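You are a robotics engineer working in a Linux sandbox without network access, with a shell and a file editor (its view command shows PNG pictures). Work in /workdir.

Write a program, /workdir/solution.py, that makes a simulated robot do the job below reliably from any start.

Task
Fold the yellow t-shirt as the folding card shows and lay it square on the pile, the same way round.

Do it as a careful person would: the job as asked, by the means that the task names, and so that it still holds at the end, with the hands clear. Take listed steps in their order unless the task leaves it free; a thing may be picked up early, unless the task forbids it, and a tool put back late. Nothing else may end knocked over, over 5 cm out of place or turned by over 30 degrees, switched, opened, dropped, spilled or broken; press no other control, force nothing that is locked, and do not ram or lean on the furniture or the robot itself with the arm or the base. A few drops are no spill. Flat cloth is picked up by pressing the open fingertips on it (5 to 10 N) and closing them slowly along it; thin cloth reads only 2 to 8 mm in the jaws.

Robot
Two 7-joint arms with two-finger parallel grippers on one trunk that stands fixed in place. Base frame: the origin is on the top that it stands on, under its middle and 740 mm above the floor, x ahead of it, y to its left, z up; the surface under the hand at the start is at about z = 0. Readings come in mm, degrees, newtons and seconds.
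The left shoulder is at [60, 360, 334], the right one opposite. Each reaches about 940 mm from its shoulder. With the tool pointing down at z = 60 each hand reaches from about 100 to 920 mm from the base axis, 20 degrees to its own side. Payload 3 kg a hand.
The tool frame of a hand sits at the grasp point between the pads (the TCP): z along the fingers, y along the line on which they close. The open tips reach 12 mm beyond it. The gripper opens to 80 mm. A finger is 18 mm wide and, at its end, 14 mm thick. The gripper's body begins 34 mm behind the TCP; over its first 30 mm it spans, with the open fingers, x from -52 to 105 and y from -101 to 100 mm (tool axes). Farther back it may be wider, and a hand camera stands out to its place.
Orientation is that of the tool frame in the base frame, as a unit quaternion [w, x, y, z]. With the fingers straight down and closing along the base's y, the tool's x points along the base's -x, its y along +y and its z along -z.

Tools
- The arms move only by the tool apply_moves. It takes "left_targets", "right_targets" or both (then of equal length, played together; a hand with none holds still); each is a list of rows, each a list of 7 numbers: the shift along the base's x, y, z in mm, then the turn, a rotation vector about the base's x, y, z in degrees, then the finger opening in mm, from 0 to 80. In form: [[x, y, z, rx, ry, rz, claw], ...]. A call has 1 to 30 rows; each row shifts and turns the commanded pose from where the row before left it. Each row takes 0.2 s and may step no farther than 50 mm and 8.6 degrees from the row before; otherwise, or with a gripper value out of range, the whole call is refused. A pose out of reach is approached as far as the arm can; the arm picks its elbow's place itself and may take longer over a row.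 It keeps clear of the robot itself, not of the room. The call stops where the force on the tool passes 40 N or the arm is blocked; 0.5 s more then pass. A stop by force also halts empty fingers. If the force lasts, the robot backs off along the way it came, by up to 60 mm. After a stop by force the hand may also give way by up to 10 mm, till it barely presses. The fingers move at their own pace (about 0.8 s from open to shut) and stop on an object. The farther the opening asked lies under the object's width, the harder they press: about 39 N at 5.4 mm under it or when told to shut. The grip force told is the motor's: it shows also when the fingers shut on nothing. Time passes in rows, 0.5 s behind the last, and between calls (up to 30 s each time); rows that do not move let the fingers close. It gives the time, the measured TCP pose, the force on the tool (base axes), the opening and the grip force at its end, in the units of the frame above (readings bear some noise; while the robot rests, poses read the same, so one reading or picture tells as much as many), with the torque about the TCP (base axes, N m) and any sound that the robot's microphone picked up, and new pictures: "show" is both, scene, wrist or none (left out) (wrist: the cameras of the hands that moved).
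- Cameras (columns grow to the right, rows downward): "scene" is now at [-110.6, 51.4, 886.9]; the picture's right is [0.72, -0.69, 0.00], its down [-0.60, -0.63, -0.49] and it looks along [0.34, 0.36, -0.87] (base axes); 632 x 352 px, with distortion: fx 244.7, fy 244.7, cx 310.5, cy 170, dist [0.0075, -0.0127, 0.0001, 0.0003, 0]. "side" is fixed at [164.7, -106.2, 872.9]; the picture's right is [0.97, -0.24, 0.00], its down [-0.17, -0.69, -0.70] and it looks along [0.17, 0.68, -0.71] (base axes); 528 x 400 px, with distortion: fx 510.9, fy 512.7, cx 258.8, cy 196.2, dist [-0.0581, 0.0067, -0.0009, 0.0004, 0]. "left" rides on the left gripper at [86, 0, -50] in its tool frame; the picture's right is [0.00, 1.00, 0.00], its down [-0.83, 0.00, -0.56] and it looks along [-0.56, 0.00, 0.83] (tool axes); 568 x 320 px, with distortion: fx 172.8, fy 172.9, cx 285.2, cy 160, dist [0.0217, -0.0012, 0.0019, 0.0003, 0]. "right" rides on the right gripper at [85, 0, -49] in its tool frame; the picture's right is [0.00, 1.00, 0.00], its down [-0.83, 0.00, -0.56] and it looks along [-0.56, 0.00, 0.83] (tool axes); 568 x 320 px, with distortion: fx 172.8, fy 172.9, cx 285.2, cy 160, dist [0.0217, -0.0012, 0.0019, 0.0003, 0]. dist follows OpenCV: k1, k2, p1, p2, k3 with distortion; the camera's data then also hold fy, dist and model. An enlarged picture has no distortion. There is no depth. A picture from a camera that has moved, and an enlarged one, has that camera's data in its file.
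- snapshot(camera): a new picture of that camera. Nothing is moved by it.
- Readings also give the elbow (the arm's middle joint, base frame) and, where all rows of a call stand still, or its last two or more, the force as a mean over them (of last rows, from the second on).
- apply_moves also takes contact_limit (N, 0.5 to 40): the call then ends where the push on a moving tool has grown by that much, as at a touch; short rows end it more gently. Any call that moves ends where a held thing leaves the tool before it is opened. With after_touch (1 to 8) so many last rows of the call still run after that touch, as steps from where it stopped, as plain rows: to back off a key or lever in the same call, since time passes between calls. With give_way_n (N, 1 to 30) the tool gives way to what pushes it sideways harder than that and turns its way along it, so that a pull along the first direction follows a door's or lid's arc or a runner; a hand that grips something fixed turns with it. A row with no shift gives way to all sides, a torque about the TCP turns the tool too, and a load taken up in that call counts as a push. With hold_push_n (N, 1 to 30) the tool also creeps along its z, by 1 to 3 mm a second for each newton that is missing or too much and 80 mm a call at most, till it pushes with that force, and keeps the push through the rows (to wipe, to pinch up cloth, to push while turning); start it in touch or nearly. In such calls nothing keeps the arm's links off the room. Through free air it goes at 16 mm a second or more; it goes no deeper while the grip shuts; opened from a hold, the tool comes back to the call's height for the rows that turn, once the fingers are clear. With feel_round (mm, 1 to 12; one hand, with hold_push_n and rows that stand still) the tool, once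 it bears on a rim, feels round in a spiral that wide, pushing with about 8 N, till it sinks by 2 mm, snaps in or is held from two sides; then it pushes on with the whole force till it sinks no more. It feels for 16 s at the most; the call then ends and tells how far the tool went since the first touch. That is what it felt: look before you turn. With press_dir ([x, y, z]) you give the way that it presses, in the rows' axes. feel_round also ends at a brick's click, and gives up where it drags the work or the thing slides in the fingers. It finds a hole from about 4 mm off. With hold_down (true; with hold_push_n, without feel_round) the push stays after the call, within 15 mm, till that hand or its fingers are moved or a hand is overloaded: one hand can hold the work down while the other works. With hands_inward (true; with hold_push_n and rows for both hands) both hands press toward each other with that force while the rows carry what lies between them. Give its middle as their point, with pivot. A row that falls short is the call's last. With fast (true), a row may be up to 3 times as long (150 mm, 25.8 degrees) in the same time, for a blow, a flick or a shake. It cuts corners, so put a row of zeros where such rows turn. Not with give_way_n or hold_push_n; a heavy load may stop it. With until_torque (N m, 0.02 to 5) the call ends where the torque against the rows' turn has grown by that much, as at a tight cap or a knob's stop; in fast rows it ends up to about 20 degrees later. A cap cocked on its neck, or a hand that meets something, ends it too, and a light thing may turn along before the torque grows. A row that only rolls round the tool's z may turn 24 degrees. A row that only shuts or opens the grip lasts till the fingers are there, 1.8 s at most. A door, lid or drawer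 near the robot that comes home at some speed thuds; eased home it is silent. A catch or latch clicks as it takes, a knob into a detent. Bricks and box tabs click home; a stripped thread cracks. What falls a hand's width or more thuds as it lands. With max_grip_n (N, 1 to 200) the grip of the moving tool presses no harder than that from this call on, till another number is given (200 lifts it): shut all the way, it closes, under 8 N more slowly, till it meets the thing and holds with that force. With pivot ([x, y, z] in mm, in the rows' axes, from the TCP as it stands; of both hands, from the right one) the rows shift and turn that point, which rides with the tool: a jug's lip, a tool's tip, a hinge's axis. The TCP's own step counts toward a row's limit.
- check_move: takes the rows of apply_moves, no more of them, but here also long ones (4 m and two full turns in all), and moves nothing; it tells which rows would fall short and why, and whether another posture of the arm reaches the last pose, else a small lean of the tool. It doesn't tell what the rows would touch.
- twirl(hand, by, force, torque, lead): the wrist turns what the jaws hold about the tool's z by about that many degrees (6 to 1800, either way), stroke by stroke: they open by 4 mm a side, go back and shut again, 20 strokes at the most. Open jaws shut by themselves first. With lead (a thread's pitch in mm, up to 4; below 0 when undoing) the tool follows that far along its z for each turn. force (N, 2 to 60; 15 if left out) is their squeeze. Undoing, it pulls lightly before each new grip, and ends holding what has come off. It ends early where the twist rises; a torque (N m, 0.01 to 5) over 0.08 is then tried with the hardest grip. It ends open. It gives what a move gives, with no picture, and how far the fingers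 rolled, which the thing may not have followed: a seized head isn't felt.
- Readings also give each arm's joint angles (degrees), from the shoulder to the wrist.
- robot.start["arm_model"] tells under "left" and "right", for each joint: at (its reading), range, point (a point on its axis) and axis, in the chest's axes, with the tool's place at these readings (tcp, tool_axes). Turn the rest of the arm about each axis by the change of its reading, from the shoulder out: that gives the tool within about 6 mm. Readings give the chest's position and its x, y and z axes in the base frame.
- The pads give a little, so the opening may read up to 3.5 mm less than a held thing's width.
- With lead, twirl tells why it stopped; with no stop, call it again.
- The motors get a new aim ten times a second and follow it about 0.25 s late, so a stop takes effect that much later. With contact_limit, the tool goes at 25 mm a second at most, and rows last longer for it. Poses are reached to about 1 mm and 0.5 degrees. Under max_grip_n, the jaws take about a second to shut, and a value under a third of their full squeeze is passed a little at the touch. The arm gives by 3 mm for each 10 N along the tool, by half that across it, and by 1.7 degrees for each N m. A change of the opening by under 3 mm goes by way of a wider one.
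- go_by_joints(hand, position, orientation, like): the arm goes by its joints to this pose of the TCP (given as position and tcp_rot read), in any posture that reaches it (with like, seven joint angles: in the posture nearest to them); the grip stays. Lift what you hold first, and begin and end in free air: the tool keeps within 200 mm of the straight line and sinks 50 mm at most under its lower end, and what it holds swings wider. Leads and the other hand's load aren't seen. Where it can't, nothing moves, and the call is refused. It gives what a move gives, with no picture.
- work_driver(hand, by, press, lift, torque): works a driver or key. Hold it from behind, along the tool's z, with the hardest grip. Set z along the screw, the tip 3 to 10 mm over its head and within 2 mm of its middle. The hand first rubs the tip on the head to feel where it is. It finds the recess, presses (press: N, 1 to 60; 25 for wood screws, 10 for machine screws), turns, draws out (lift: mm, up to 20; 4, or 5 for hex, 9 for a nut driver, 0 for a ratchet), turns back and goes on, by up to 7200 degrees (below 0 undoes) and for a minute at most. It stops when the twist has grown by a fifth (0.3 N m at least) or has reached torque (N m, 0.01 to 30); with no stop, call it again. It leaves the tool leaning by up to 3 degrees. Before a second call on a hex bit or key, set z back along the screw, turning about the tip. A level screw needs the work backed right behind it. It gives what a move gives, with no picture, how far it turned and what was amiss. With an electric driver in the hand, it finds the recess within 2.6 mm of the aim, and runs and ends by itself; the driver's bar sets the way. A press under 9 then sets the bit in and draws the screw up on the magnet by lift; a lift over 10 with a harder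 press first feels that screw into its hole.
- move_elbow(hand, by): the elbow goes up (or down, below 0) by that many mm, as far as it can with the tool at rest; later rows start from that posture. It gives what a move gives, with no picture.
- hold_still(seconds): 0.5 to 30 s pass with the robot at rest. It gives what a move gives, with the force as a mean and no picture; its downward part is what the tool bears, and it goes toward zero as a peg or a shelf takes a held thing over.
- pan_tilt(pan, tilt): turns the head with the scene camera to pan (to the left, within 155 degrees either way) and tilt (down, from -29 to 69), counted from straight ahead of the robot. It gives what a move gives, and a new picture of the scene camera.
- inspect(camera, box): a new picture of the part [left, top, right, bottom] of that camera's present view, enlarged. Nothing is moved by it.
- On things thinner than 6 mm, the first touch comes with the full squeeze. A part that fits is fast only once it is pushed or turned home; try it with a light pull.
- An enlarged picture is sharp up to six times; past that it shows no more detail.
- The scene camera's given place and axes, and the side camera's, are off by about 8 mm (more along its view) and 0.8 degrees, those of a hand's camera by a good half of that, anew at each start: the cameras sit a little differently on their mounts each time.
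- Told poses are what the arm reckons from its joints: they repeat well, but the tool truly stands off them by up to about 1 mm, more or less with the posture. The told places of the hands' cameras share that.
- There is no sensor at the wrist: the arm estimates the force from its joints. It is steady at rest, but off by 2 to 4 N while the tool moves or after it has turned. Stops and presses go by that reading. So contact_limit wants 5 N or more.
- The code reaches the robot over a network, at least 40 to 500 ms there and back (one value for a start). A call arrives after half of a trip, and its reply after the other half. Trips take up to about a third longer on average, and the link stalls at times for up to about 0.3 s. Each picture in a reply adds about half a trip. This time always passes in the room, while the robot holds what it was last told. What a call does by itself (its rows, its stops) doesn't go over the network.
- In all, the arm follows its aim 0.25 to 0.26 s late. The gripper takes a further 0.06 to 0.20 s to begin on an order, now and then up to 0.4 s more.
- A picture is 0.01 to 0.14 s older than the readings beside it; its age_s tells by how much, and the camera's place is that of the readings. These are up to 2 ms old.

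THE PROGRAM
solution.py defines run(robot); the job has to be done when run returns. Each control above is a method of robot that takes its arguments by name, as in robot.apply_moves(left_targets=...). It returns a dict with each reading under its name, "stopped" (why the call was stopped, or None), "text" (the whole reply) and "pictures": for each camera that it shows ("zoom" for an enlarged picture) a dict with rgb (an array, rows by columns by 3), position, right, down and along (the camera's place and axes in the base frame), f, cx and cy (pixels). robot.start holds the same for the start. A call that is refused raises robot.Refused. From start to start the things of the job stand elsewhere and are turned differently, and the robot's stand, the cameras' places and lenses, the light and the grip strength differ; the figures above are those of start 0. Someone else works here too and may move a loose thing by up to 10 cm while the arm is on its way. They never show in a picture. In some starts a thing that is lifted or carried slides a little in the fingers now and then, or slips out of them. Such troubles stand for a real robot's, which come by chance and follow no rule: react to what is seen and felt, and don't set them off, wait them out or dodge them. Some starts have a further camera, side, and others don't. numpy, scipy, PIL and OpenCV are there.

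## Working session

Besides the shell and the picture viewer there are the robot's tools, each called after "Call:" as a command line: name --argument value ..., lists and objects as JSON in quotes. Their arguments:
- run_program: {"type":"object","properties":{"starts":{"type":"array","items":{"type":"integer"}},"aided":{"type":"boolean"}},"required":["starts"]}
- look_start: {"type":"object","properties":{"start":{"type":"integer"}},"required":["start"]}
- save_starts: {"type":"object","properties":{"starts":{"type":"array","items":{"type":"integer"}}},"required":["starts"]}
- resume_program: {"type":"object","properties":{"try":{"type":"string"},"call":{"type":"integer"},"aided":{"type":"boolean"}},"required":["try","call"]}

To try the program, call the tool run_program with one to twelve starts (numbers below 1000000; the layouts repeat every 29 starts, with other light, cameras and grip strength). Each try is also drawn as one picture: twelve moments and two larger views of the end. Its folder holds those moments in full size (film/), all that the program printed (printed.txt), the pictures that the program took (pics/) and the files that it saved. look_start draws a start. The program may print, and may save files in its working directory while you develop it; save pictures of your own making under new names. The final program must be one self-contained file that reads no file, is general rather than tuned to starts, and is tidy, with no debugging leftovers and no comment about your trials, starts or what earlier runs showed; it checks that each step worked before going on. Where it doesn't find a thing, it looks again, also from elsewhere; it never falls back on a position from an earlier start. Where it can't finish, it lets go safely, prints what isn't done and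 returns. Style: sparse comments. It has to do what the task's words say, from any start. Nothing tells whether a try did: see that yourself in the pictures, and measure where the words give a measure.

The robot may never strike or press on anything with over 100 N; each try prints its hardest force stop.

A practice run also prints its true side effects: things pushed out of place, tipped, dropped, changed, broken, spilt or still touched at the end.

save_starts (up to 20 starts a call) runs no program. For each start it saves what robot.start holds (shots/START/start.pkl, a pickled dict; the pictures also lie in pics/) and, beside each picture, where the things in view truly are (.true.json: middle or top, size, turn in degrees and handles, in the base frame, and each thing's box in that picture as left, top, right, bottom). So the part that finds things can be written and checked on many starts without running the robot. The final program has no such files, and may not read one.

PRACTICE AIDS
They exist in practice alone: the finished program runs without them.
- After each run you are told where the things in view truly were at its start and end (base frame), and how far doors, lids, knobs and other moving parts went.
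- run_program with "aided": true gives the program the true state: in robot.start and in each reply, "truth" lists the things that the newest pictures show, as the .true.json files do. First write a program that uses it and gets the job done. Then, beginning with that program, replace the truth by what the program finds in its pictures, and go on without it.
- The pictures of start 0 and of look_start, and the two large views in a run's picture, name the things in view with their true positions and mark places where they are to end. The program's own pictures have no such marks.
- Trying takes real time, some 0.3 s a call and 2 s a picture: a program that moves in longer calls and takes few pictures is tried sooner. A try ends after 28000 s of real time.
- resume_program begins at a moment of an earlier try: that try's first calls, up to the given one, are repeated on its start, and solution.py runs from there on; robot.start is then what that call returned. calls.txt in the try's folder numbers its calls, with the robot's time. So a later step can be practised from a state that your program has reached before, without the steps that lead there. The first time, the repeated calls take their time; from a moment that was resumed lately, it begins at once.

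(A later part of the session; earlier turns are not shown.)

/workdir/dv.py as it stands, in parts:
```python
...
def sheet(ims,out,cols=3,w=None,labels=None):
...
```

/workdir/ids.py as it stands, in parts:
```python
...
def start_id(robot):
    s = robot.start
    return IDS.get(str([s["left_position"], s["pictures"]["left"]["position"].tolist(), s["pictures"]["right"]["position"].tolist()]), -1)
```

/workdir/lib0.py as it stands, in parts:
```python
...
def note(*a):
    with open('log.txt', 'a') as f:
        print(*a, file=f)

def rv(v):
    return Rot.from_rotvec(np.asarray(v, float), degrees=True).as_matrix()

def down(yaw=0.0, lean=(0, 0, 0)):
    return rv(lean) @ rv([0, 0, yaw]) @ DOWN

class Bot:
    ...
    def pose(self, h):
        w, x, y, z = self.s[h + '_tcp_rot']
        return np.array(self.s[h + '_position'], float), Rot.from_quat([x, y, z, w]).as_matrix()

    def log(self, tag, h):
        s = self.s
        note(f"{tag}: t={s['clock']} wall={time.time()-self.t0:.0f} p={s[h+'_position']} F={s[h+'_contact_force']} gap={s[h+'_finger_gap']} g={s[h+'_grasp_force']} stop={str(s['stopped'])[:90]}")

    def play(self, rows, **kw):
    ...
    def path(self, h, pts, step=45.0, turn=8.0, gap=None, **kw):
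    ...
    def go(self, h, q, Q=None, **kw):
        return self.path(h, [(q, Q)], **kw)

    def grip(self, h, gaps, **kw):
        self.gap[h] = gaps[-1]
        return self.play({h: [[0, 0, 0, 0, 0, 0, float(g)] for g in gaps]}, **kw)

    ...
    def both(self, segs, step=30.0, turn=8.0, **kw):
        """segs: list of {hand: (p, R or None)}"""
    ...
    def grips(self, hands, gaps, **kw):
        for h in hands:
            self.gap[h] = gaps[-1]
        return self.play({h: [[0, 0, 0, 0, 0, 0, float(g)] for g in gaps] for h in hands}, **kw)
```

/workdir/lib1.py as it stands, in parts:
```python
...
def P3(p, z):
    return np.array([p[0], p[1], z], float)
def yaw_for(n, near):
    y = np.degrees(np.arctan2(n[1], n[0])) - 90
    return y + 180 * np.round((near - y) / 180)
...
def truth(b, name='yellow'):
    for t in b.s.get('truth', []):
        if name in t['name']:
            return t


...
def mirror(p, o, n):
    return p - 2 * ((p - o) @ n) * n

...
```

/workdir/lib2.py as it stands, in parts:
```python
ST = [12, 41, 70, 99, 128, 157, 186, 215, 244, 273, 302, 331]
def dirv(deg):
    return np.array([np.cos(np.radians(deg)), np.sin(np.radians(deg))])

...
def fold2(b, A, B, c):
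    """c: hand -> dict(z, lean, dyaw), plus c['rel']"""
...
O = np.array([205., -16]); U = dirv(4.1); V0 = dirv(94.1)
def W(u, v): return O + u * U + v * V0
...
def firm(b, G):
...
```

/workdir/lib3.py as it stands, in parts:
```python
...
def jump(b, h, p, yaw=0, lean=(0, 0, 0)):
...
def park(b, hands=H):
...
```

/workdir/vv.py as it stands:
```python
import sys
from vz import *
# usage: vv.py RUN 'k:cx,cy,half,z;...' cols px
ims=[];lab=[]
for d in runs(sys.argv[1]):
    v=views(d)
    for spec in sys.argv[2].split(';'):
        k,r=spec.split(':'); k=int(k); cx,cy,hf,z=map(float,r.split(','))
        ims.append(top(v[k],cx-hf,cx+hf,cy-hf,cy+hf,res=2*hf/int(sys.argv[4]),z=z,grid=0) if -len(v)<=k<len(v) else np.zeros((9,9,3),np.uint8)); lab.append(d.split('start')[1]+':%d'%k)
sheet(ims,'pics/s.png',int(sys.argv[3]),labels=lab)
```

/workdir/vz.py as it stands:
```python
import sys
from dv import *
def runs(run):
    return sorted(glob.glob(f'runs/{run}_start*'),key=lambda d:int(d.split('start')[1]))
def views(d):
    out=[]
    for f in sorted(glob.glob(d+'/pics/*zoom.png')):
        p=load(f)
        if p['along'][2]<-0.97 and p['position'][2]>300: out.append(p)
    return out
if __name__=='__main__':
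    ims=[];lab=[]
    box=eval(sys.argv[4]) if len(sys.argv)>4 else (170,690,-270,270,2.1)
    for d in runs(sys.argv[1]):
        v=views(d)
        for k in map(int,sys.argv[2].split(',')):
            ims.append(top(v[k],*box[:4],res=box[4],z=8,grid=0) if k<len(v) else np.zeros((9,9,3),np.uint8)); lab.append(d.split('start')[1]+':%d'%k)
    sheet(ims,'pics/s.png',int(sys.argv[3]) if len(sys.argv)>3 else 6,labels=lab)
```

View /workdir/pics/s.png

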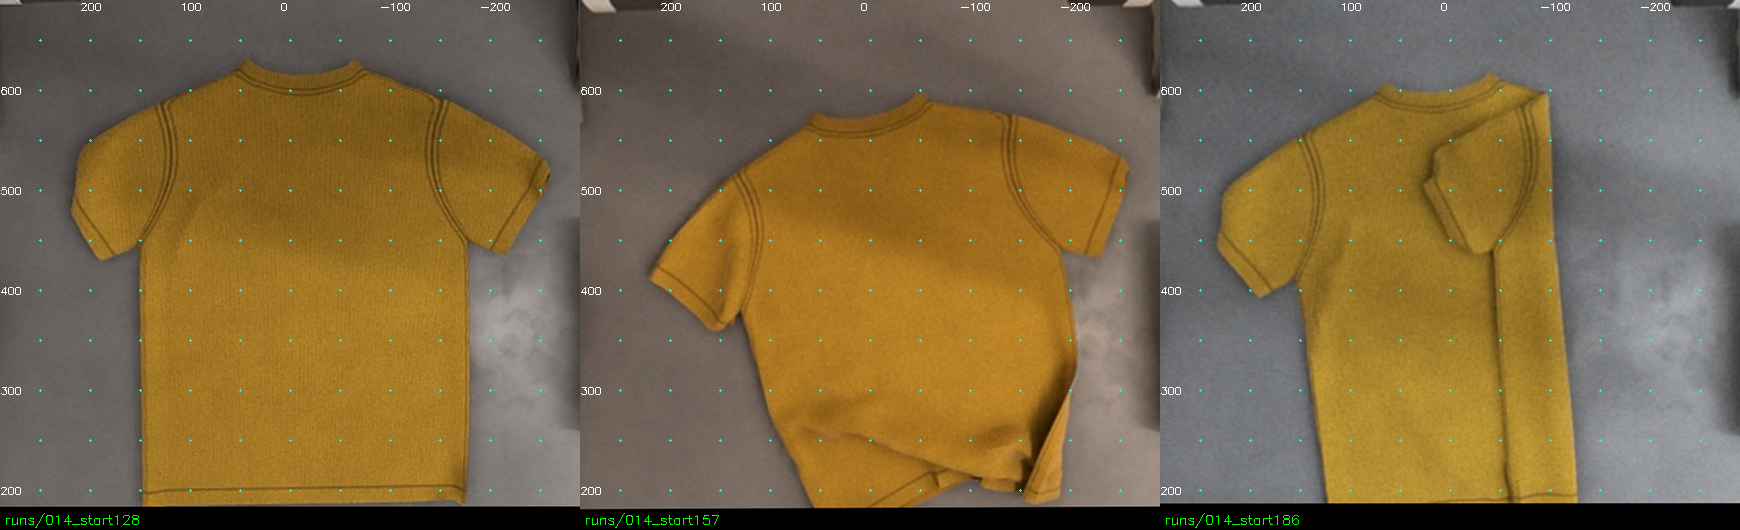

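```bash
cd /workdir; cat > lib4.py <<'E'

PARK = {'left': [450, 340, 380], 'right': [450, -340, 380]}
def cross(a, b): return a[0] * b[1] - a[1] * b[0]

def outline(b, h, z):
    p = b.r.inspect(camera=h, box=[170, 25, 400, 245])['pictures']['zoom']
    im = p['rgb'].astype(float); m = (im[..., 0] > 1.7 * im[..., 2] + 10) & (im[..., 1] > .55 * im[..., 0]) & (im[..., 0] > 50)
    import cv2
    n, lab, st, _ = cv2.connectedComponentsWithStats(m.astype(np.uint8)); m = lab == 1 + np.argmax(st[1:, 4])
    v, u = np.nonzero(m)
    d = np.outer((u - p['cx']) / p['f'], p['right']) + np.outer((v - p['cy']) / p['f'], p['down']) + p['along']
    return (p['position'] + d * ((z - p['position'][2]) / d[:, 2:3]))[:, :2]

def see(b, tag, x, y, z, h='left'):
    p = b.pose(h)[0]
    if p[2] < 150: b.path(h, [(P3(p, 110), None), (P3(p * .7 + np.array([x, y, 0]) * .3, 200), None)])
    jump(b, h, [x, y, 400], 0, [0, 25, 0])
    if b.gap[h] < 80: b.grip(h, [80])
    r = b.r.inspect(camera=h, box=[280, 100, 290, 110])
    b.s['truth'] = r.get('truth'); t = truth(b)
    if t: note(tag, b.s['clock'], [list(map(int, c)) for c in t['own_corners']], t['neck'], t['top_z'])
    return t, outline(b, h, z)

def box(P, U, V):
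    u = P @ U; v = P @ V
    r = *np.percentile(u, [.5, 99.5]), *np.percentile(v, [.5, 99.5])
    note('  box', round(r[1] - r[0]), round(r[3] - r[2]), np.round((r[0] + r[1]) / 2 * U + (r[2] + r[3]) / 2 * V))
    return r

def arc(b, A, D, pts, rel=70):
    R0 = {h: b.pose(h)[1] for h in A}; ax = np.array([-D[1], D[0], 0])
    b.both([{h: (P3(A[h] + D * s, z), rv(ax * l) @ R0[h]) for h in A} for s, z, l in pts], step=22)
    b.grips(list(A), [rel, rel])
    b.both([{h: (b.pose(h)[0] + [*(D * 25), 45], None) for h in A}], step=25)

def sideflip(b, lane, x0, top, drop, zr=(26, 30)):
    G = {'left': dict(e=W(18, 166), n=V0, yaw=yaw_for(V0, 0), depth=34, gap=38), 'right': dict(e=W(343, 250), n=V0, yaw=yaw_for(V0, 0), depth=36, gap=40)}
    A = firm(b, G)
    v = {h: (A[h] - O) @ V0 for h in H}; u = {h: (A[h] - O) @ U for h in H}
    d = v['right'] - v['left']; du = u['right'] - u['left']; L = np.hypot(d, du) - 2
    def Q(yl, zl, yr, zr, l=0, x=x0):
        dx = min(np.sqrt(L ** 2 - (yl - yr) ** 2 - (zl - zr) ** 2), du)
        return {'left': ([x, lane + yl, zl], down(0, [l, 0, 0])), 'right': ([x + dx, lane + yr, zr], down(0, [l, 0, 0]))}
    P = lambda y, z, l, x=x0: Q(y, z - d, y, z, l, x)
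    b.both([P(150 - lane, 115, 0, 225), P(100 - lane, 300, 10), P(170, top - 15, 25), P(240, top, 30)], step=35)
    b.both([P(240 - drop[0], top - drop[1], 30), P(90, 335, 25), P(-50, 200, 10), Q(-100, 72, -100, 155), Q(-75, 55, -40, 110), Q(-45, zr[0] + 8, 15, zr[1] + 30), Q(-34, zr[0], 44, zr[1])], step=25)
    b.grips(H, [50, 50])
    b.both([{h: (b.pose(h)[0] + [0, 5, 70], None) for h in H}])
E
cat > e13.py <<'E'

def run(robot):
    b = Bot(robot)
    i = ST.index(start_id(robot)); lane = -50
    c = dict(top=[500, 525, 525][i % 3], drop=[(50, 50), (50, 50), (60, 35)][i % 3], h=[205, 225][i % 2], spin=['low', 'mid', 'twist', 'cont'][i // 3], lift=[150, 115][i % 2])
    note(c)
    park(b)
    sideflip(b, lane, 255, c['top'], c['drop'])
    park(b)
    t, P = see(b, 'flipped', 500, -20, 3); park(b)
    oc = np.array(t['own_corners'])[:, :2]; neck = np.array(t['neck'][:2])
    k = oc[1]; ang = np.degrees(np.arctan2(*(neck - k)[::-1])) + np.degrees(np.arctan2(166, 435))
    U = dirv(ang); V = dirv(ang + 90); O = neck - 435 * U
    Q = P[np.abs((P - O) @ U - 335) < 12]; tip = O + 335 * U + np.percentile((Q - O) @ V, 99.5) * V
    note('  axis', round(ang, 1), O.round(), 'tip v', round((tip - O) @ V))
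    A = firm(b, {'left': dict(e=k + U * 18, n=V, yaw=yaw_for(V, 0), depth=34, gap=38), 'right': dict(e=tip, n=V, yaw=yaw_for(V, 0), depth=36, gap=40)})
    fold2(b, A, {h: mirror(A[h], O + 90 * V, V) for h in A}, {'left': dict(z=45, lean=32, dyaw=0), 'right': dict(z=55, lean=40, dyaw=0), 'rel': 'plain', 'k': .7})
    park(b)
    t, P = see(b, 'strip', 500, -20, 10); park(b)
    neck = np.array(t['neck'][:2])
    u0, u1, v0, v1 = box(P, U, V); vm = (v0 + v1) / 2
    A = firm(b, {h: dict(e=(neck @ U) * U + (vm + S[h] * 76) * V, n=U, yaw=yaw_for(U, -90 * S[h]), depth=36, gap=44) for h in H})
    hh = c['h']
    arc(b, A, -U, [(10, 60, 0), (10, 140, 0), (0, hh, 0), (40, hh, 5), (110, hh - 35, 15), (170, 120, 25), (205, 62, 30)])
    park(b)
    t, P = see(b, 'halved', 560, -20, 20)
    u0, u1, v0, v1 = box(P, U, V); m = (u0 + u1) / 2 * U + (v0 + v1) / 2 * V
    pc = np.array([342., 416]); D = dirv(78); F = dirv(-12); L = c['lift']; end = pc + D * 72
    if c['spin'] == 'twist':
        jump(b, 'left', P3(m, 200), ang - 180)
        b.go('left', P3(m, 45))
        b.grip('left', [80] * 5, hold_push_n=[4, 7, 12][i % 3]); b.log('  pressed', 'left')
        b.play({'left': [[0, 0, 0, 0, 0, 7.5, 80]] * 24}, hold_push_n=[4, 7, 12][i % 3])
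        b.go('left', b.pose('left')[0] + [0, 0, 80])
    else:
        e = (u0 + u1) / 2 * U + v0 * V
        jump(b, 'left', P3(e, 200), ang - 180)
        A = firm(b, {'left': dict(e=e, n=-V, yaw=ang - 180, depth=55, gap=65, lean=8, z=34)})['left']
        r0 = np.linalg.norm(A - m); z = 40 if c['spin'] == 'low' else 65; grow = [0, 40, 80][i % 3]
        b.path('left', [(P3(m + dirv(ang - 90 + a) * r0 + np.array([-.3, 1]) * grow * (a / 180) ** 2 + dirv(ang - 90 + a) * min(a / 3, 15), z), down(ang - 180 + a)) for a in range(0, 181, 15)], step=15)
        if c['spin'] != 'cont':
            b.go('left', P3(b.pose('left')[0], 36))
            b.grip('left', [75, 75])
            b.go('left', b.pose('left')[0] + [0, 0, 80])
    if c['spin'] != 'cont':
        t, P = see(b, 'spun', 560, 0, 20)
        import cv2
        a = cv2.minAreaRect(P.astype(np.float32))[2]; ang = (a + 45) % 90 - 45; U = dirv(ang); V = dirv(ang + 90)
        u0, u1, v0, v1 = box(P, U, V)
        A = firm(b, {'left': dict(e=(u0 + u1) / 2 * U + v1 * V, n=V, yaw=ang, depth=55, gap=65, lean=8, z=34)})['left']
    A = b.pose('left')[0][:2]
    b.path('left', [(P3(A + V * 10, 80), down(ang)), (P3(pc - D * 170 + [20, 0], L), down(15)), (P3(pc - D * 60, L), down(-12))], step=20)
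    b.r.snapshot(camera='scene')
    b.path('left', [(P3(end - D * 30, L * .5 + 45), None), (P3(end, 80), None)], step=15)
    b.grip('left', [80, 80])
    b.go('left', b.pose('left')[0] + [0, 0, 70])
    t, P = see(b, 'placed', 440, 400, 60)
    u0, u1, v0, v1 = box(P, F, D); m = (u0 + u1) / 2 * F + (v0 + v1) / 2 * D
    push = [3, 6, 10][i % 3]
    b.path('left', [(P3(m, 160), down(-12)), (P3(m, 75), None)])
    b.grip('left', [80] * 8, hold_push_n=push); b.log('  pressed', 'left')
    b.play({'left': [[4, 0, 0, 0, 0, 2, 80]] * 5 + [[0] * 6 + [80]]}, hold_push_n=push)
    b.go('left', b.pose('left')[0] + [0, 0, 70])
    t, P = see(b, 'nudged', 440, 400, 60); box(P, F, D)
E
cat lib0.py ids.py lib1.py lib2.py lib3.py lib4.py e13.py > solution.py; python3 -c "import solution"
sed -i "s/if p\['along'\]\[2\]<-0.97 and p\['position'\]\[2\]>300/if p['along'][2]<-0.97 and p['position'][2]>300 and p['f']<1500/" vz.py
```

```text
(no output)
```

Call:
run_program --starts '[12,41,70,99,128,157,186,215,244,273,302,331]' --aided true

```text
start 12: the program ran to its end; ended at 146 s after 79 calls; force stops 0; side effects: none; picture: runs/019_start12/film.png
truly, at the start (base frame, mm): yellow t-shirt middle [436.0, 0.0, 2.0], its own corners (two of the hem, then the upper outer ends) [[193.0, 150.0, 2.0], [217.0, -182.0, 2.0], [568.0, -243.0, 3.0], [533.0, 260.0, 3.0]], the middle of its top edge [639.0, 15.0, 2.0], 100% lying open; folding card middle [642.0, 457.0, 107.0], turned -88.0 degrees; leaflet middle [689.0, -500.0, 133.0], turned -90.0 degrees; small wire guard middle [350.0, -410.0, 77.0], turned -90.0 degrees; folded red t-shirt middle [342.0, 416.0, 31.0], turned -102.0 degrees; black thumb nut middle [436.0, -496.0, 70.0], turned -90.0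 degrees; spinner nut middle [350.0, -410.0, 61.0], turned -90.0 degrees; folded blue t-shirt middle [351.0, 415.0, 10.0], turned -105.0 degrees; cracked propeller middle [350.0, -410.0, 40.0], turned -70.0 degrees; exhaust fan middle [350.0, -410.0, 37.0], turned -90.0 degrees; black thumb nut middle [264.0, -324.0, 70.0], turned -90.0 degrees
truly, at the end (base frame, mm): yellow t-shirt middle [339.0, 385.0, 51.0], its own corners (two of the hem, then the upper outer ends) [[246.0, 340.0, 34.0], [235.0, 360.0, 34.0], [249.0, 422.0, 53.0], [317.0, 311.0, 31.0]], the middle of its top edge [278.0, 366.0, 66.0], 26% lying open; small wire guard middle [350.0, -410.0, 77.0], turned -90.0 degrees; spinner nut middle [350.0, -410.0, 61.0], turned -90.0 degrees; black thumb nut middle [436.0, -496.0, 70.0], turned -90.0 degrees; black thumb nut middle [264.0, -324.0, 70.0], turned -90.0 degrees; cracked propeller middle [350.0, -410.0, 40.0], turned -70.0 degrees; exhaust fan middle [350.0, -410.0, 37.0], turned -90.0 degrees; folded red t-shirt middle [346.0, 445.0, 31.0], turned -99.0 degrees; folding card middle [642.0, 457.0, 107.0], turned -88.0 degrees; folded blue t-shirt middle [352.0, 416.0, 10.0], turned -105.0 degrees; leaflet middle [689.0, -500.0, 133.0], turned -90.0 degrees

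start 41: the program ran to its end; ended at 223 s after 127 calls; force stops 5, the hardest at 59 N; side effects: none; picture: runs/019_start41/film.png
truly, at the start (base frame, mm): yellow t-shirt middle [436.0, 0.0, 2.0], its own corners (two of the hem, then the upper outer ends) [[193.0, 150.0, 2.0], [217.0, -182.0, 2.0], [568.0, -243.0, 3.0], [533.0, 260.0, 3.0]], the middle of its top edge [639.0, 15.0, 2.0], 100% lying open; leaflet middle [689.0, -500.0, 133.0], turned -90.0 degrees; folding card middle [642.0, 457.0, 107.0], turned -88.0 degrees; black thumb nut middle [436.0, -496.0, 70.0], turned -90.0 degrees; small wire guard middle [350.0, -410.0, 77.0], turned -90.0 degrees; folded red t-shirt middle [342.0, 416.0, 31.0], turned -102.0 degrees; cracked propeller middle [350.0, -410.0, 40.0], turned -70.0 degrees; exhaust fan middle [350.0, -410.0, 37.0], turned -90.0 degrees; folded blue t-shirt middle [351.0, 415.0, 10.0], turned -105.0 degrees; black thumb nut middle [264.0, -324.0, 70.0], turned -90.0 degrees
truly, at the end (base frame, mm): yellow t-shirt middle [467.0, 55.0, 14.0], its own corners (two of the hem, then the upper outer ends) [[297.0, 232.0, 2.0], [309.0, -100.0, 2.0], [680.0, -48.0, 4.0], [420.0, 124.0, 1.0]], the middle of its top edge [588.0, 76.0, 2.0], 54% lying open; small wire guard middle [350.0, -410.0, 77.0], turned -90.0 degrees; black thumb nut middle [436.0, -496.0, 70.0], turned -90.0 degrees; black thumb nut middle [264.0, -324.0, 70.0], turned -90.0 degrees; cracked propeller middle [350.0, -410.0, 40.0], turned -70.0 degrees; exhaust fan middle [350.0, -410.0, 37.0], turned -90.0 degrees; folded red t-shirt middle [342.0, 416.0, 31.0], turned -102.0 degrees; folding card middle [642.0, 457.0, 107.0],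 turned -88.0 degrees; folded blue t-shirt middle [351.0, 415.0, 10.0], turned -105.0 degrees; leaflet middle [689.0, -500.0, 133.0], turned -90.0 degrees

start 70: the program ran to its end; ended at 175 s after 80 calls; force stops 0; side effects: none; picture: runs/019_start70/film.png
truly, at the start (base frame, mm): yellow t-shirt middle [436.0, 1.0, 2.0], its own corners (two of the hem, then the upper outer ends) [[193.0, 150.0, 2.0], [217.0, -182.0, 2.0], [568.0, -243.0, 3.0], [533.0, 260.0, 3.0]], the middle of its top edge [639.0, 15.0, 2.0], 100% lying open; folding card middle [642.0, 457.0, 107.0], turned -88.0 degrees; small wire guard middle [350.0, -410.0, 77.0], turned -90.0 degrees; leaflet middle [689.0, -500.0, 133.0], turned -90.0 degrees; black thumb nut middle [436.0, -496.0, 70.0], turned -90.0 degrees; cracked propeller middle [350.0, -410.0, 40.0], turned -70.0 degrees; exhaust fan middle [350.0, -410.0, 37.0], turned -90.0 degrees; black thumb nut middle [264.0, -324.0, 70.0], turned -90.0 degrees; folded red t-shirt middle [341.0, 416.0, 31.0], turned -102.0 degrees; folded blue t-shirt middle [351.0, 415.0, 10.0], turned -105.0 degrees
truly, at the end (base frame, mm): yellow t-shirt middle [335.0, 376.0, 56.0], its own corners (two of the hem, then the upper outer ends) [[267.0, 281.0, 23.0], [258.0, 300.0, 2.0], [240.0, 374.0, 46.0], [397.0, 398.0, 67.0]], the middle of its top edge [297.0, 324.0, 68.0], 24% lying open; small wire guard middle [350.0, -410.0, 77.0], turned -90.0 degrees; black thumb nut middle [436.0, -496.0, 70.0], turned -90.0 degrees; black thumb nut middle [264.0, -324.0, 70.0], turned -90.0 degrees; cracked propeller middle [350.0, -410.0, 40.0], turned -70.0 degrees; exhaust fan middle [350.0, -410.0, 37.0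], turned -90.0 degrees; folded red t-shirt middle [341.0, 416.0, 31.0], turned -102.0 degrees; folding card middle [642.0, 457.0, 107.0], turned -88.0 degrees; folded blue t-shirt middle [351.0, 415.0, 10.0], turned -105.0 degrees; leaflet middle [689.0, -500.0, 133.0], turned -90.0 degrees

start 99: the program ran to its end; ended at 173 s after 90 calls; force stops 0; side effects: none; picture: runs/019_start99/film.png
truly, at the start (base frame, mm): yellow t-shirt middle [436.0, 0.0, 2.0], its own corners (two of the hem, then the upper outer ends) [[193.0, 150.0, 2.0], [217.0, -182.0, 2.0], [568.0, -243.0, 3.0], [533.0, 260.0, 3.0]], the middle of its top edge [639.0, 15.0, 2.0], 100% lying open; folding card middle [642.0, 457.0, 107.0], turned -88.0 degrees; leaflet middle [689.0, -500.0, 133.0], turned -90.0 degrees; small wire guard middle [350.0, -410.0, 77.0], turned -90.0 degrees; black thumb nut middle [436.0, -496.0, 70.0], turned -90.0 degrees; cracked propeller middle [350.0, -410.0, 40.0], turned -70.0 degrees; exhaust fan middle [350.0, -410.0, 37.0], turned -90.0 degrees; black thumb nut middle [264.0, -324.0, 70.0], turned -90.0 degrees; folded red t-shirt middle [342.0, 416.0, 31.0], turned -102.0 degrees; folded blue t-shirt middle [351.0, 415.0, 10.0], turned -105.0 degrees
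truly, at the end (base frame, mm): yellow t-shirt middle [352.0, 369.0, 45.0], its own corners (two of the hem, then the upper outer ends) [[362.0, 186.0, 8.0], [176.0, 260.0, 2.0], [339.0, 511.0, 42.0], [420.0, 419.0, 78.0]], the middle of its top edge [453.0, 440.0, 45.0], 40% lying open; small wire guard middle [350.0, -410.0, 77.0], turned -90.0 degrees; black thumb nut middle [436.0, -496.0, 70.0], turned -90.0 degrees; black thumb nut middle [264.0, -324.0, 70.0], turned -90.0 degrees; cracked propeller middle [350.0, -410.0, 40.0], turned -70.0 degrees; exhaust fan middle [350.0, -410.0, 37.0], turned -90.0 degrees; folded red t-shirt middle [342.0, 423.0, 31.0], turned -99.0 degrees; folding card middle [642.0, 457.0, 107.0], turned -88.0 degrees; folded blue t-shirt middle [351.0, 415.0, 10.0], turned -105.0 degrees; leaflet middle [689.0, -500.0, 133.0], turned -90.0 degrees

start 128: the program ran to its end; ended at 175 s after 79 calls; force stops 0; side effects: none; picture: runs/019_start128/film.png
truly, at the start (base frame, mm): yellow t-shirt middle [436.0, 0.0, 2.0], its own corners (two of the hem, then the upper outer ends) [[193.0, 150.0, 2.0], [217.0, -182.0, 2.0], [568.0, -243.0, 3.0], [533.0, 260.0, 3.0]], the middle of its top edge [639.0, 15.0, 2.0], 100% lying open; leaflet middle [689.0, -500.0, 133.0], turned -90.0 degrees; folding card middle [642.0, 457.0, 107.0], turned -88.0 degrees; black thumb nut middle [436.0, -496.0, 70.0], turned -90.0 degrees; small wire guard middle [350.0, -410.0, 77.0], turned -90.0 degrees; spinner nut middle [350.0, -410.0, 61.0], turned -90.0 degrees; cracked propeller middle [350.0, -410.0, 40.0], turned -70.0 degrees; exhaust fan middle [350.0, -410.0, 37.0], turned -90.0 degrees; folded red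 t-shirt middle [342.0, 416.0, 31.0], turned -102.0 degrees; folded blue t-shirt middle [351.0, 415.0, 10.0], turned -105.0 degrees; black thumb nut middle [264.0, -324.0, 70.0], turned -90.0 degrees
truly, at the end (base frame, mm): yellow t-shirt middle [335.0, 405.0, 51.0], its own corners (two of the hem, then the upper outer ends) [[432.0, 465.0, 43.0], [450.0, 294.0, 2.0], [275.0, 238.0, 5.0], [319.0, 485.0, 75.0]], the middle of its top edge [433.0, 397.0, 74.0], 32% lying open; small wire guard middle [350.0, -410.0, 77.0], turned -90.0 degrees; spinner nut middle [350.0, -410.0, 61.0], turned -90.0 degrees; black thumb nut middle [436.0, -496.0, 70.0], turned -90.0 degrees; black thumb nut middle [264.0, -324.0, 70.0], turned -90.0 degrees; cracked propeller middle [350.0, -410.0, 40.0], turned -70.0 degrees; exhaust fan middle [350.0, -410.0, 37.0], turned -90.0 degrees; folded red t-shirt middle [342.0, 416.0, 31.0], turned -102.0 degrees; folding card middle [642.0, 457.0, 107.0], turned -88.0 degrees; folded blue t-shirt middle [351.0, 415.0, 10.0], turned -105.0 degrees; leaflet middle [689.0, -500.0, 133.0], turned -90.0 degrees

start 157: the program ran to its end; ended at 160 s after 80 calls; force stops 0; side effects: none; picture: runs/019_start157/film.png
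truly, at the start (base frame, mm): yellow t-shirt middle [436.0, 0.0, 2.0], its own corners (two of the hem, then the upper outer ends) [[193.0, 150.0, 2.0], [217.0, -182.0, 2.0], [568.0, -243.0, 3.0], [533.0, 260.0, 3.0]], the middle of its top edge [639.0, 15.0, 2.0], 100% lying open; leaflet middle [689.0, -500.0, 133.0], turned -90.0 degrees; folding card middle [642.0, 457.0, 107.0], turned -88.0 degrees; folded red t-shirt middle [342.0, 416.0, 31.0], turned -102.0 degrees; folded blue t-shirt middle [351.0, 415.0, 10.0], turned -105.0 degrees; small wire guard middle [350.0, -410.0, 77.0], turned -90.0 degrees; cracked propeller middle [350.0, -410.0, 40.0], turned -70.0 degrees; exhaust fan middle [350.0, -410.0, 37.0], turned -90.0 degrees; black thumb nut middle [264.0, -324.0, 70.0], turned -90.0 degrees
truly, at the end (base frame, mm): yellow t-shirt middle [357.0, 412.0, 59.0], its own corners (two of the hem, then the upper outer ends) [[355.0, 297.0, 47.0], [223.0, 351.0, 39.0], [278.0, 430.0, 43.0], [409.0, 368.0, 77.0]], the middle of its top edge [364.0, 323.0, 73.0], 27% lying open; small wire guard middle [350.0, -410.0, 77.0], turned -90.0 degrees; black thumb nut middle [436.0, -496.0, 70.0], turned -90.0 degrees; black thumb nut middle [264.0, -324.0, 70.0], turned -90.0 degrees; cracked propeller middle [350.0, -410.0, 40.0], turned -70.0 degrees; exhaust fan middle [350.0, -410.0, 37.0], turned -90.0 degrees; folded red t-shirt middle [342.0, 417.0, 31.0], turned -102.0 degrees; folding card middle [642.0, 457.0, 107.0], turned -88.0 degrees; folded blue t-shirt middle [351.0, 415.0, 10.0], turned -105.0 degrees; leaflet middle [689.0, -500.0, 133.0], turned -90.0 degrees

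start 186: the program ran to its end; ended at 156 s after 78 calls; force stops 0; side effects: none; picture: runs/019_start186/film.png
truly, at the start (base frame, mm): yellow t-shirt middle [436.0, 0.0, 2.0], its own corners (two of the hem, then the upper outer ends) [[193.0, 150.0, 2.0], [217.0, -182.0, 2.0], [568.0, -243.0, 3.0], [533.0, 260.0, 3.0]], the middle of its top edge [639.0, 15.0, 2.0], 100% lying open; folding card middle [642.0, 457.0, 107.0], turned -88.0 degrees; small wire guard middle [350.0, -410.0, 77.0], turned -90.0 degrees; black thumb nut middle [264.0, -324.0, 70.0], turned -90.0 degrees; cracked propeller middle [350.0, -410.0, 40.0], turned -70.0 degrees; black thumb nut middle [436.0, -496.0, 70.0], turned -90.0 degrees; exhaust fan middle [350.0, -410.0, 37.0], turned -90.0 degrees; folded red t-shirt middle [342.0, 416.0, 31.0], turned -102.0 degrees; folded blue t-shirt middle [351.0, 415.0, 10.0], turned -105.0 degrees; leaflet middle [689.0, -500.0, 133.0], turned -90.0 degrees
truly, at the end (base frame, mm): yellow t-shirt middle [331.0, 382.0, 47.0], its own corners (two of the hem, then the upper outer ends) [[399.0, 288.0, 55.0], [253.0, 210.0, 2.0], [280.0, 270.0, 16.0], [414.0, 417.0, 49.0]], the middle of its top edge [409.0, 376.0, 64.0], 34% lying open; small wire guard middle [350.0, -410.0, 77.0], turned -90.0 degrees; black thumb nut middle [436.0, -496.0, 70.0], turned -90.0 degrees; black thumb nut middle [264.0, -324.0, 70.0], turned -90.0 degrees; cracked propeller middle [350.0, -410.0, 40.0], turned -70.0 degrees; exhaust fan middle [350.0, -410.0, 37.0], turned -90.0 degrees; folded red t-shirt middle [342.0, 417.0, 31.0], turned -102.0 degrees; folding card middle [642.0, 457.0, 107.0], turned -88.0 degrees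; folded blue t-shirt middle [351.0, 415.0, 10.0], turned -105.0 degrees; leaflet middle [689.0, -500.0, 133.0], turned -90.0 degrees

start 215: the program ran to its end; ended at 164 s after 86 calls; force stops 0; side effects: none; picture: runs/019_start215/film.png
truly, at the start (base frame, mm): yellow t-shirt middle [436.0, 1.0, 2.0], its own corners (two of the hem, then the upper outer ends) [[193.0, 150.0, 2.0], [217.0, -182.0, 2.0], [568.0, -243.0, 3.0], [533.0, 260.0, 3.0]], the middle of its top edge [639.0, 15.0, 2.0], 100% lying open; folding card middle [642.0, 457.0, 107.0], turned -88.0 degrees; small wire guard middle [350.0, -410.0, 77.0], turned -90.0 degrees; black thumb nut middle [436.0, -496.0, 70.0], turned -90.0 degrees; leaflet middle [689.0, -500.0, 133.0], turned -90.0 degrees; cracked propeller middle [350.0, -410.0, 40.0], turned -70.0 degrees; exhaust fan middle [350.0, -410.0, 37.0], turned -90.0 degrees; black thumb nut middle [264.0, -324.0, 70.0], turned -90.0 degrees; folded red t-shirt middle [341.0, 416.0, 31.0], turned -102.0 degrees; folded blue t-shirt middle [351.0, 415.0, 10.0], turned -105.0 degrees
truly, at the end (base frame, mm): yellow t-shirt middle [367.0, 291.0, 29.0], its own corners (two of the hem, then the upper outer ends) [[447.0, 101.0, 7.0], [343.0, 100.0, 20.0], [201.0, 310.0, 8.0], [369.0, 434.0, 61.0]], the middle of its top edge [341.0, 479.0, 44.0], 47% lying open; small wire guard middle [350.0, -410.0, 77.0], turned -90.0 degrees; black thumb nut middle [436.0, -496.0, 70.0], turned -90.0 degrees; black thumb nut middle [264.0, -324.0, 70.0], turned -90.0 degrees; cracked propeller middle [350.0, -410.0, 40.0], turned -70.0 degrees; exhaust fan middle [350.0, -410.0, 37.0], turned -90.0 degrees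; folded red t-shirt middle [343.0, 431.0, 31.0], turned -101.0 degrees; folding card middle [642.0, 457.0, 107.0], turned -88.0 degrees; folded blue t-shirt middle [351.0, 417.0, 10.0], turned -105.0 degrees; leaflet middle [689.0, -500.0, 133.0], turned -90.0 degrees

start 244: the program ran to its end; ended at 182 s after 99 calls; force stops 5, the hardest at 53 N; side effects: none; picture: runs/019_start244/film.png
truly, at the start (base frame, mm): yellow t-shirt middle [436.0, 0.0, 2.0], its own corners (two of the hem, then the upper outer ends) [[193.0, 150.0, 2.0], [217.0, -182.0, 2.0], [568.0, -243.0, 3.0], [533.0, 260.0, 3.0]], the middle of its top edge [639.0, 15.0, 2.0], 100% lying open; folding card middle [642.0, 457.0, 107.0], turned -88.0 degrees; small wire guard middle [350.0, -410.0, 77.0], turned -90.0 degrees; spinner nut middle [350.0, -410.0, 61.0], turned -90.0 degrees; black thumb nut middle [264.0, -324.0, 70.0], turned -90.0 degrees; folded red t-shirt middle [342.0, 416.0, 31.0], turned -102.0 degrees; cracked propeller middle [350.0, -410.0, 40.0], turned -70.0 degrees; exhaust fan middle [350.0, -410.0, 37.0], turned -90.0 degrees; black thumb nut middle [436.0, -496.0, 70.0], turned -90.0 degrees; folded blue t-shirt middle [351.0, 415.0, 10.0], turned -105.0 degrees; leaflet middle [689.0, -500.0, 133.0], turned -90.0 degrees
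truly, at the end (base frame, mm): yellow t-shirt middle [347.0, 332.0, 35.0], its own corners (two of the hem, then the upper outer ends) [[153.0, 193.0, 3.0], [458.0, 124.0, 9.0], [489.0, 306.0, 1.0], [286.0, 327.0, 27.0]], the middle of its top edge [376.0, 486.0, 43.0], 59% lying open; small wire guard middle [350.0, -410.0, 77.0], turned -90.0 degrees; spinner nut middle [350.0, -410.0, 61.0], turned -90.0 degrees; black thumb nut middle [436.0, -496.0, 70.0], turned -90.0 degrees; black thumb nut middle [264.0, -324.0, 70.0], turned -90.0 degrees; cracked propeller middle [350.0, -410.0, 40.0], turned -70.0 degrees; exhaust fan middle [350.0, -410.0, 37.0], turned -90.0 degrees; folded red t-shirt middle [342.0, 416.0, 31.0], turned -102.0 degrees; folding card middle [642.0, 457.0, 107.0], turned -88.0 degrees; folded blue t-shirt middle [351.0, 415.0, 10.0], turned -105.0 degrees; leaflet middle [689.0, -500.0, 133.0], turned -90.0 degrees

start 273: the program ran to its end; ended at 160 s after 74 calls; force stops 0; side effects: none; picture: runs/019_start273/film.png
truly, at the start (base frame, mm): yellow t-shirt middle [436.0, 0.0, 2.0], its own corners (two of the hem, then the upper outer ends) [[193.0, 150.0, 2.0], [217.0, -182.0, 2.0], [568.0, -243.0, 3.0], [533.0, 260.0, 3.0]], the middle of its top edge [639.0, 15.0, 2.0], 100% lying open; small wire guard middle [350.0, -410.0, 77.0], turned -90.0 degrees; folding card middle [642.0, 457.0, 107.0], turned -88.0 degrees; black thumb nut middle [436.0, -496.0, 70.0], turned -90.0 degrees; leaflet middle [689.0, -500.0, 133.0], turned -90.0 degrees; cracked propeller middle [350.0, -410.0, 40.0], turned -70.0 degrees; exhaust fan middle [350.0, -410.0, 37.0], turned -90.0 degrees; black thumb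 nut middle [264.0, -324.0, 70.0], turned -90.0 degrees; folded red t-shirt middle [342.0, 416.0, 31.0], turned -102.0 degrees; folded blue t-shirt middle [351.0, 415.0, 10.0], turned -105.0 degrees
truly, at the end (base frame, mm): yellow t-shirt middle [357.0, 399.0, 49.0], its own corners (two of the hem, then the upper outer ends) [[389.0, 470.0, 46.0], [321.0, 314.0, 17.0], [328.0, 240.0, 4.0], [406.0, 315.0, 49.0]], the middle of its top edge [401.0, 322.0, 54.0], 33% lying open; small wire guard middle [350.0, -410.0, 77.0], turned -90.0 degrees; black thumb nut middle [436.0, -496.0, 70.0], turned -90.0 degrees; black thumb nut middle [264.0, -324.0, 70.0], turned -90.0 degrees; cracked propeller middle [350.0, -410.0, 40.0], turned -70.0 degrees; exhaust fan middle [350.0, -410.0, 37.0], turned -90.0 degrees; folded red t-shirt middle [342.0, 416.0, 31.0], turned -102.0 degrees; folding card middle [642.0, 457.0, 107.0], turned -88.0 degrees; folded blue t-shirt middle [351.0, 415.0, 10.0], turned -105.0 degrees; leaflet middle [689.0, -500.0, 133.0], turned -90.0 degrees

start 302: the program ran to its end; ended at 164 s after 73 calls; force stops 0; side effects: none; picture: runs/019_start302/film.png
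truly, at the start (base frame, mm): yellow t-shirt middle [436.0, 0.0, 2.0], its own corners (two of the hem, then the upper outer ends) [[193.0, 150.0, 2.0], [217.0, -182.0, 2.0], [568.0, -243.0, 3.0], [533.0, 260.0, 3.0]], the middle of its top edge [639.0, 15.0, 2.0], 100% lying open; leaflet middle [689.0, -500.0, 133.0], turned -90.0 degrees; black thumb nut middle [436.0, -496.0, 70.0], turned -90.0 degrees; small wire guard middle [350.0, -410.0, 77.0], turned -90.0 degrees; folding card middle [642.0, 457.0, 107.0], turned -88.0 degrees; cracked propeller middle [350.0, -410.0, 40.0], turned -70.0 degrees; exhaust fan middle [350.0, -410.0, 37.0], turned -90.0 degrees; black thumb nut middle [264.0, -324.0, 70.0], turned -90.0 degrees; folded red t-shirt middle [342.0, 416.0, 31.0], turned -102.0 degrees; folded blue t-shirt middle [351.0, 415.0, 10.0], turned -105.0 degrees; scrap tray middle [472.0, -650.0, 13.0], turned -90.0 degrees
truly, at the end (base frame, mm): yellow t-shirt middle [336.0, 389.0, 47.0], its own corners (two of the hem, then the upper outer ends) [[421.0, 405.0, 49.0], [426.0, 259.0, 3.0], [334.0, 266.0, 5.0], [396.0, 455.0, 77.0]], the middle of its top edge [320.0, 362.0, 65.0], 33% lying open; small wire guard middle [350.0, -410.0, 77.0], turned -90.0 degrees; black thumb nut middle [436.0, -496.0, 70.0], turned -90.0 degrees; black thumb nut middle [264.0, -324.0, 70.0], turned -90.0 degrees; cracked propeller middle [350.0, -410.0, 40.0], turned -70.0 degrees; exhaust fan middle [350.0, -410.0, 37.0], turned -90.0 degrees; folded red t-shirt middle [342.0, 417.0, 31.0], turned -102.0 degrees; folding card middle [642.0, 457.0, 107.0], turned -88.0 degrees; folded blue t-shirt middle [351.0, 415.0, 10.0], turned -105.0 degrees;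 leaflet middle [689.0, -500.0, 133.0], turned -90.0 degrees

start 331: the program ran to its end; ended at 149 s after 68 calls; force stops 0; side effects: none; picture: runs/019_start331/film.png
truly, at the start (base frame, mm): yellow t-shirt middle [436.0, 0.0, 2.0], its own corners (two of the hem, then the upper outer ends) [[193.0, 150.0, 2.0], [217.0, -182.0, 2.0], [568.0, -243.0, 3.0], [533.0, 260.0, 3.0]], the middle of its top edge [639.0, 15.0, 2.0], 100% lying open; leaflet middle [689.0, -500.0, 133.0], turned -90.0 degrees; folding card middle [642.0, 457.0, 107.0], turned -88.0 degrees; black thumb nut middle [436.0, -496.0, 70.0], turned -90.0 degrees; small wire guard middle [350.0, -410.0, 77.0], turned -90.0 degrees; cracked propeller middle [350.0, -410.0, 40.0], turned -70.0 degrees; exhaust fan middle [350.0, -410.0, 37.0], turned -90.0 degrees; folded red t-shirt middle [342.0, 416.0, 31.0], turned -102.0 degrees; folded blue t-shirt middle [351.0, 415.0, 10.0], turned -105.0 degrees; black thumb nut middle [264.0, -324.0, 70.0], turned -90.0 degrees
truly, at the end (base frame, mm): yellow t-shirt middle [348.0, 426.0, 49.0], its own corners (two of the hem, then the upper outer ends) [[444.0, 472.0, 43.0], [416.0, 297.0, 16.0], [272.0, 280.0, 10.0], [398.0, 411.0, 46.0]], the middle of its top edge [455.0, 404.0, 41.0], 34% lying open; small wire guard middle [350.0, -410.0, 77.0], turned -90.0 degrees; black thumb nut middle [436.0, -496.0, 70.0], turned -90.0 degrees; black thumb nut middle [264.0, -324.0, 70.0], turned -90.0 degrees; cracked propeller middle [350.0, -410.0, 40.0], turned -70.0 degrees; exhaust fan middle [350.0, -410.0, 37.0], turned -90.0 degrees; folded red t-shirt middle [342.0, 419.0, 31.0], turned -103.0 degrees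; folding card middle [642.0, 457.0, 107.0], turned -88.0 degrees; folded blue t-shirt middle [351.0, 415.0, 10.0], turned -105.0 degrees; leaflet middle [689.0, -500.0, 133.0], turned -90.0 degrees
```

```bash
cd /workdir; python3 vv.py 019 '0:450,-10,250,4;1:450,-50,250,10' 8 240
```

```text
(no output)
```

View /workdir/pics/s.png

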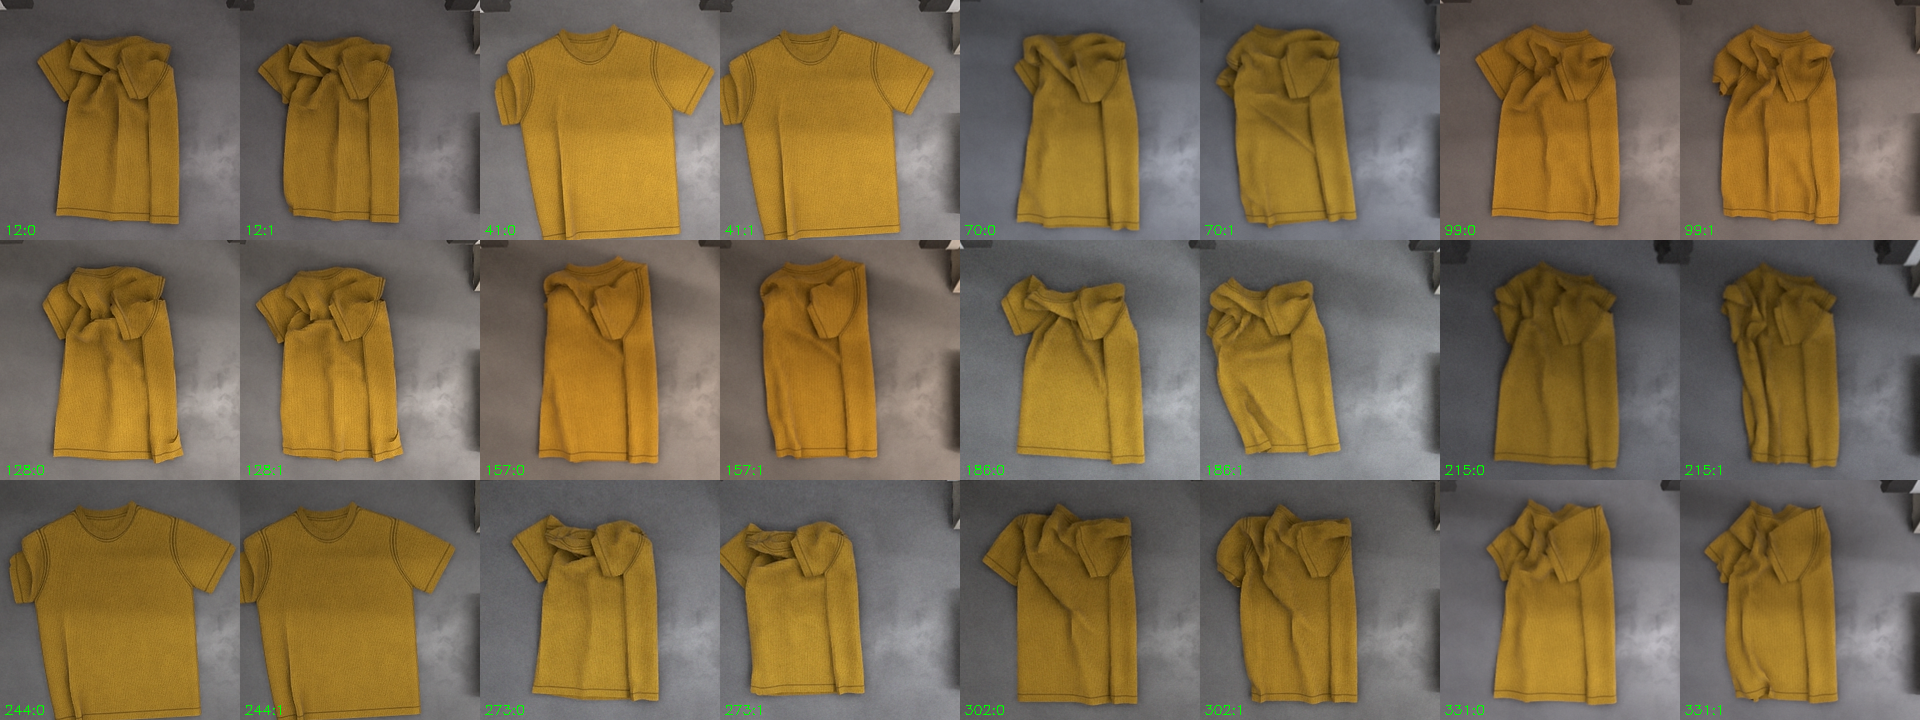

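```bash
cd /workdir; for s in 12 41 157 302; do head -n 9 runs/019_start$s/log.txt | cut -c1-250; done; ls runs/019_start12/film; python3 - <<'E'
from dv import *
ims=[np.array(Image.open(f).convert('RGB')) for s in (12,41) for f in sorted(glob.glob(f'runs/019_start{s}/film/*'))[1:3]]
sheet(ims,'pics/s.png',2)
E
```

```text
{'top': 500, 'drop': (50, 50), 'h': 205, 'spin': 'low', 'lift': 150}
  shut [(4.8, 9.6, 14.9), (3.0, 43.8, 14.4)]
flipped 36.0 [[241, -67, 9], [256, 112, 2], [588, 160, 1], [585, -6, 19]] [622.0, 19.0, 6.0] 37.0
  axis 6.6 [190. -31.] tip v 118
  shut [(3.2, 44.3, 14.8), (3.0, 44.1, 15.8)]
   !! 55.1 ['left hand out of reach, approached as far as the arm can: row 4 (row 4: the arm would meet the other arm; short by 6.0 mm and 0.0 degrees)'] [-63.1, 190.0, 585.0] [207.8, -175.1, 559.1]
   !!refused left it found no way there; nothing moved
   !! 55.9 ['left hand out of reach, approached as far as the arm can: row 1 (row 1: the arm would meet the other arm; short by 42.0 mm and 4.0 degrees)'] [-63.1, 190.1, 584.0] [209.1, -175.0, 557.9]
strip 63.1 [[241, -66, 9], [267, 85, 6], [569, 163, 1], [585, -6, 18]] [622.0, 19.0, 5.0] 37.0
{'top': 525, 'drop': (50, 50), 'h': 225, 'spin': 'low', 'lift': 115}
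  shut [(0.0, 24.0, 15.3), (3.5, 31.0, 14.4)]
  shut [(0.0, 24.3, 15.0), (2.6, 31.3, 14.7)]
  shut [(1.0, 0.8, 14.6), (2.2, 31.0, 14.5)]
flipped 61.5 [[193, 113, 2], [214, -177, 2], [566, -242, 3], [546, 203, 2]] [637.0, 16.0, 2.0] 28.0
  axis 45.4 [ 332. -294.] tip v 285
   !! 69.3 ['left hand out of reach, approached as far as the arm can: row 9 (row 9: the arm would meet the other arm; short by 7.0 mm and 1.0 degrees)', 'stopped in row 9 (right hand): the force on the tool passed its limit at 40 N (the readings are
  shut [(0.0, 23.9, 281.9), (0.0, 22.2, 274.5)]
   !! 77.4 ['stopped in row 2 (left hand): the force on the tool passed its limit at 59 N (the readings are from after the stop) (hand on the other arm); the commanded pose is now the measured one'] [177.0, 299.0, 633.0] [300.0, -541.9, 459.1]
{'top': 525, 'drop': (60, 35), 'h': 225, 'spin': 'mid', 'lift': 115}
  shut [(4.1, 21.4, 15.0), (3.8, 21.2, 14.0)]
flipped 43.2 [[237, -67, 7], [248, 101, 2], [576, 98, 1], [584, 2, 11]] [649.0, 2.0, 2.0] 39.0
  axis 7.0 [217. -51.] tip v 112
  shut [(4.3, 20.9, 15.2), (4.6, 20.8, 17.6)]
   !! 60.0 ['left hand out of reach, approached as far as the arm can: row 3 (row 3: the arm would meet the other arm; short by 4.0 mm and 0.0 degrees)'] [143.9, 263.2, 634.1] [223.0, -155.0, 528.7]
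strip 71.6 [[245, -64, 7], [256, 68, 11], [571, 105, 1], [590, 11, 13]] [655.0, 8.0, 2.0] 38.0
  box 408 229 [447.  -4.]
  shut [(3.1, 20.3, 15.6), (3.1, 21.1, 16.2)]
{'top': 525, 'drop': (50, 50), 'h': 205, 'spin': 'cont', 'lift': 150}
  shut [(0.0, 15.7, 15.3), (3.7, 20.6, 14.8)]
  shut [(4.8, 6.3, 15.2), (3.1, 6.4, 14.9)]
flipped 52.8 [[238, -72, 9], [238, 99, 2], [536, 177, 1], [589, -6, 23]] [624.0, 3.0, 4.0] 38.0
  axis 6.9 [192. -49.] tip v 174
  shut [(4.4, 13.1, 14.6), (3.3, 19.4, 14.8)]
strip 81.4 [[238, -72, 8], [241, 77, 11], [532, 146, 3], [589, -6, 23]] [624.0, 2.0, 4.0] 38.0
  box 397 265 [432.   8.]
  shut [(4.2, 20.8, 15.3), (2.0, 8.4, 19.4)]
00_0s.png
01_17s.png
02_30s.png
03_43s.png
04_55s.png
05_71s.png
06_79s.png
07_90s.png
08_107s.png
09_122s.png
10_134s.png
11_146s.png
```

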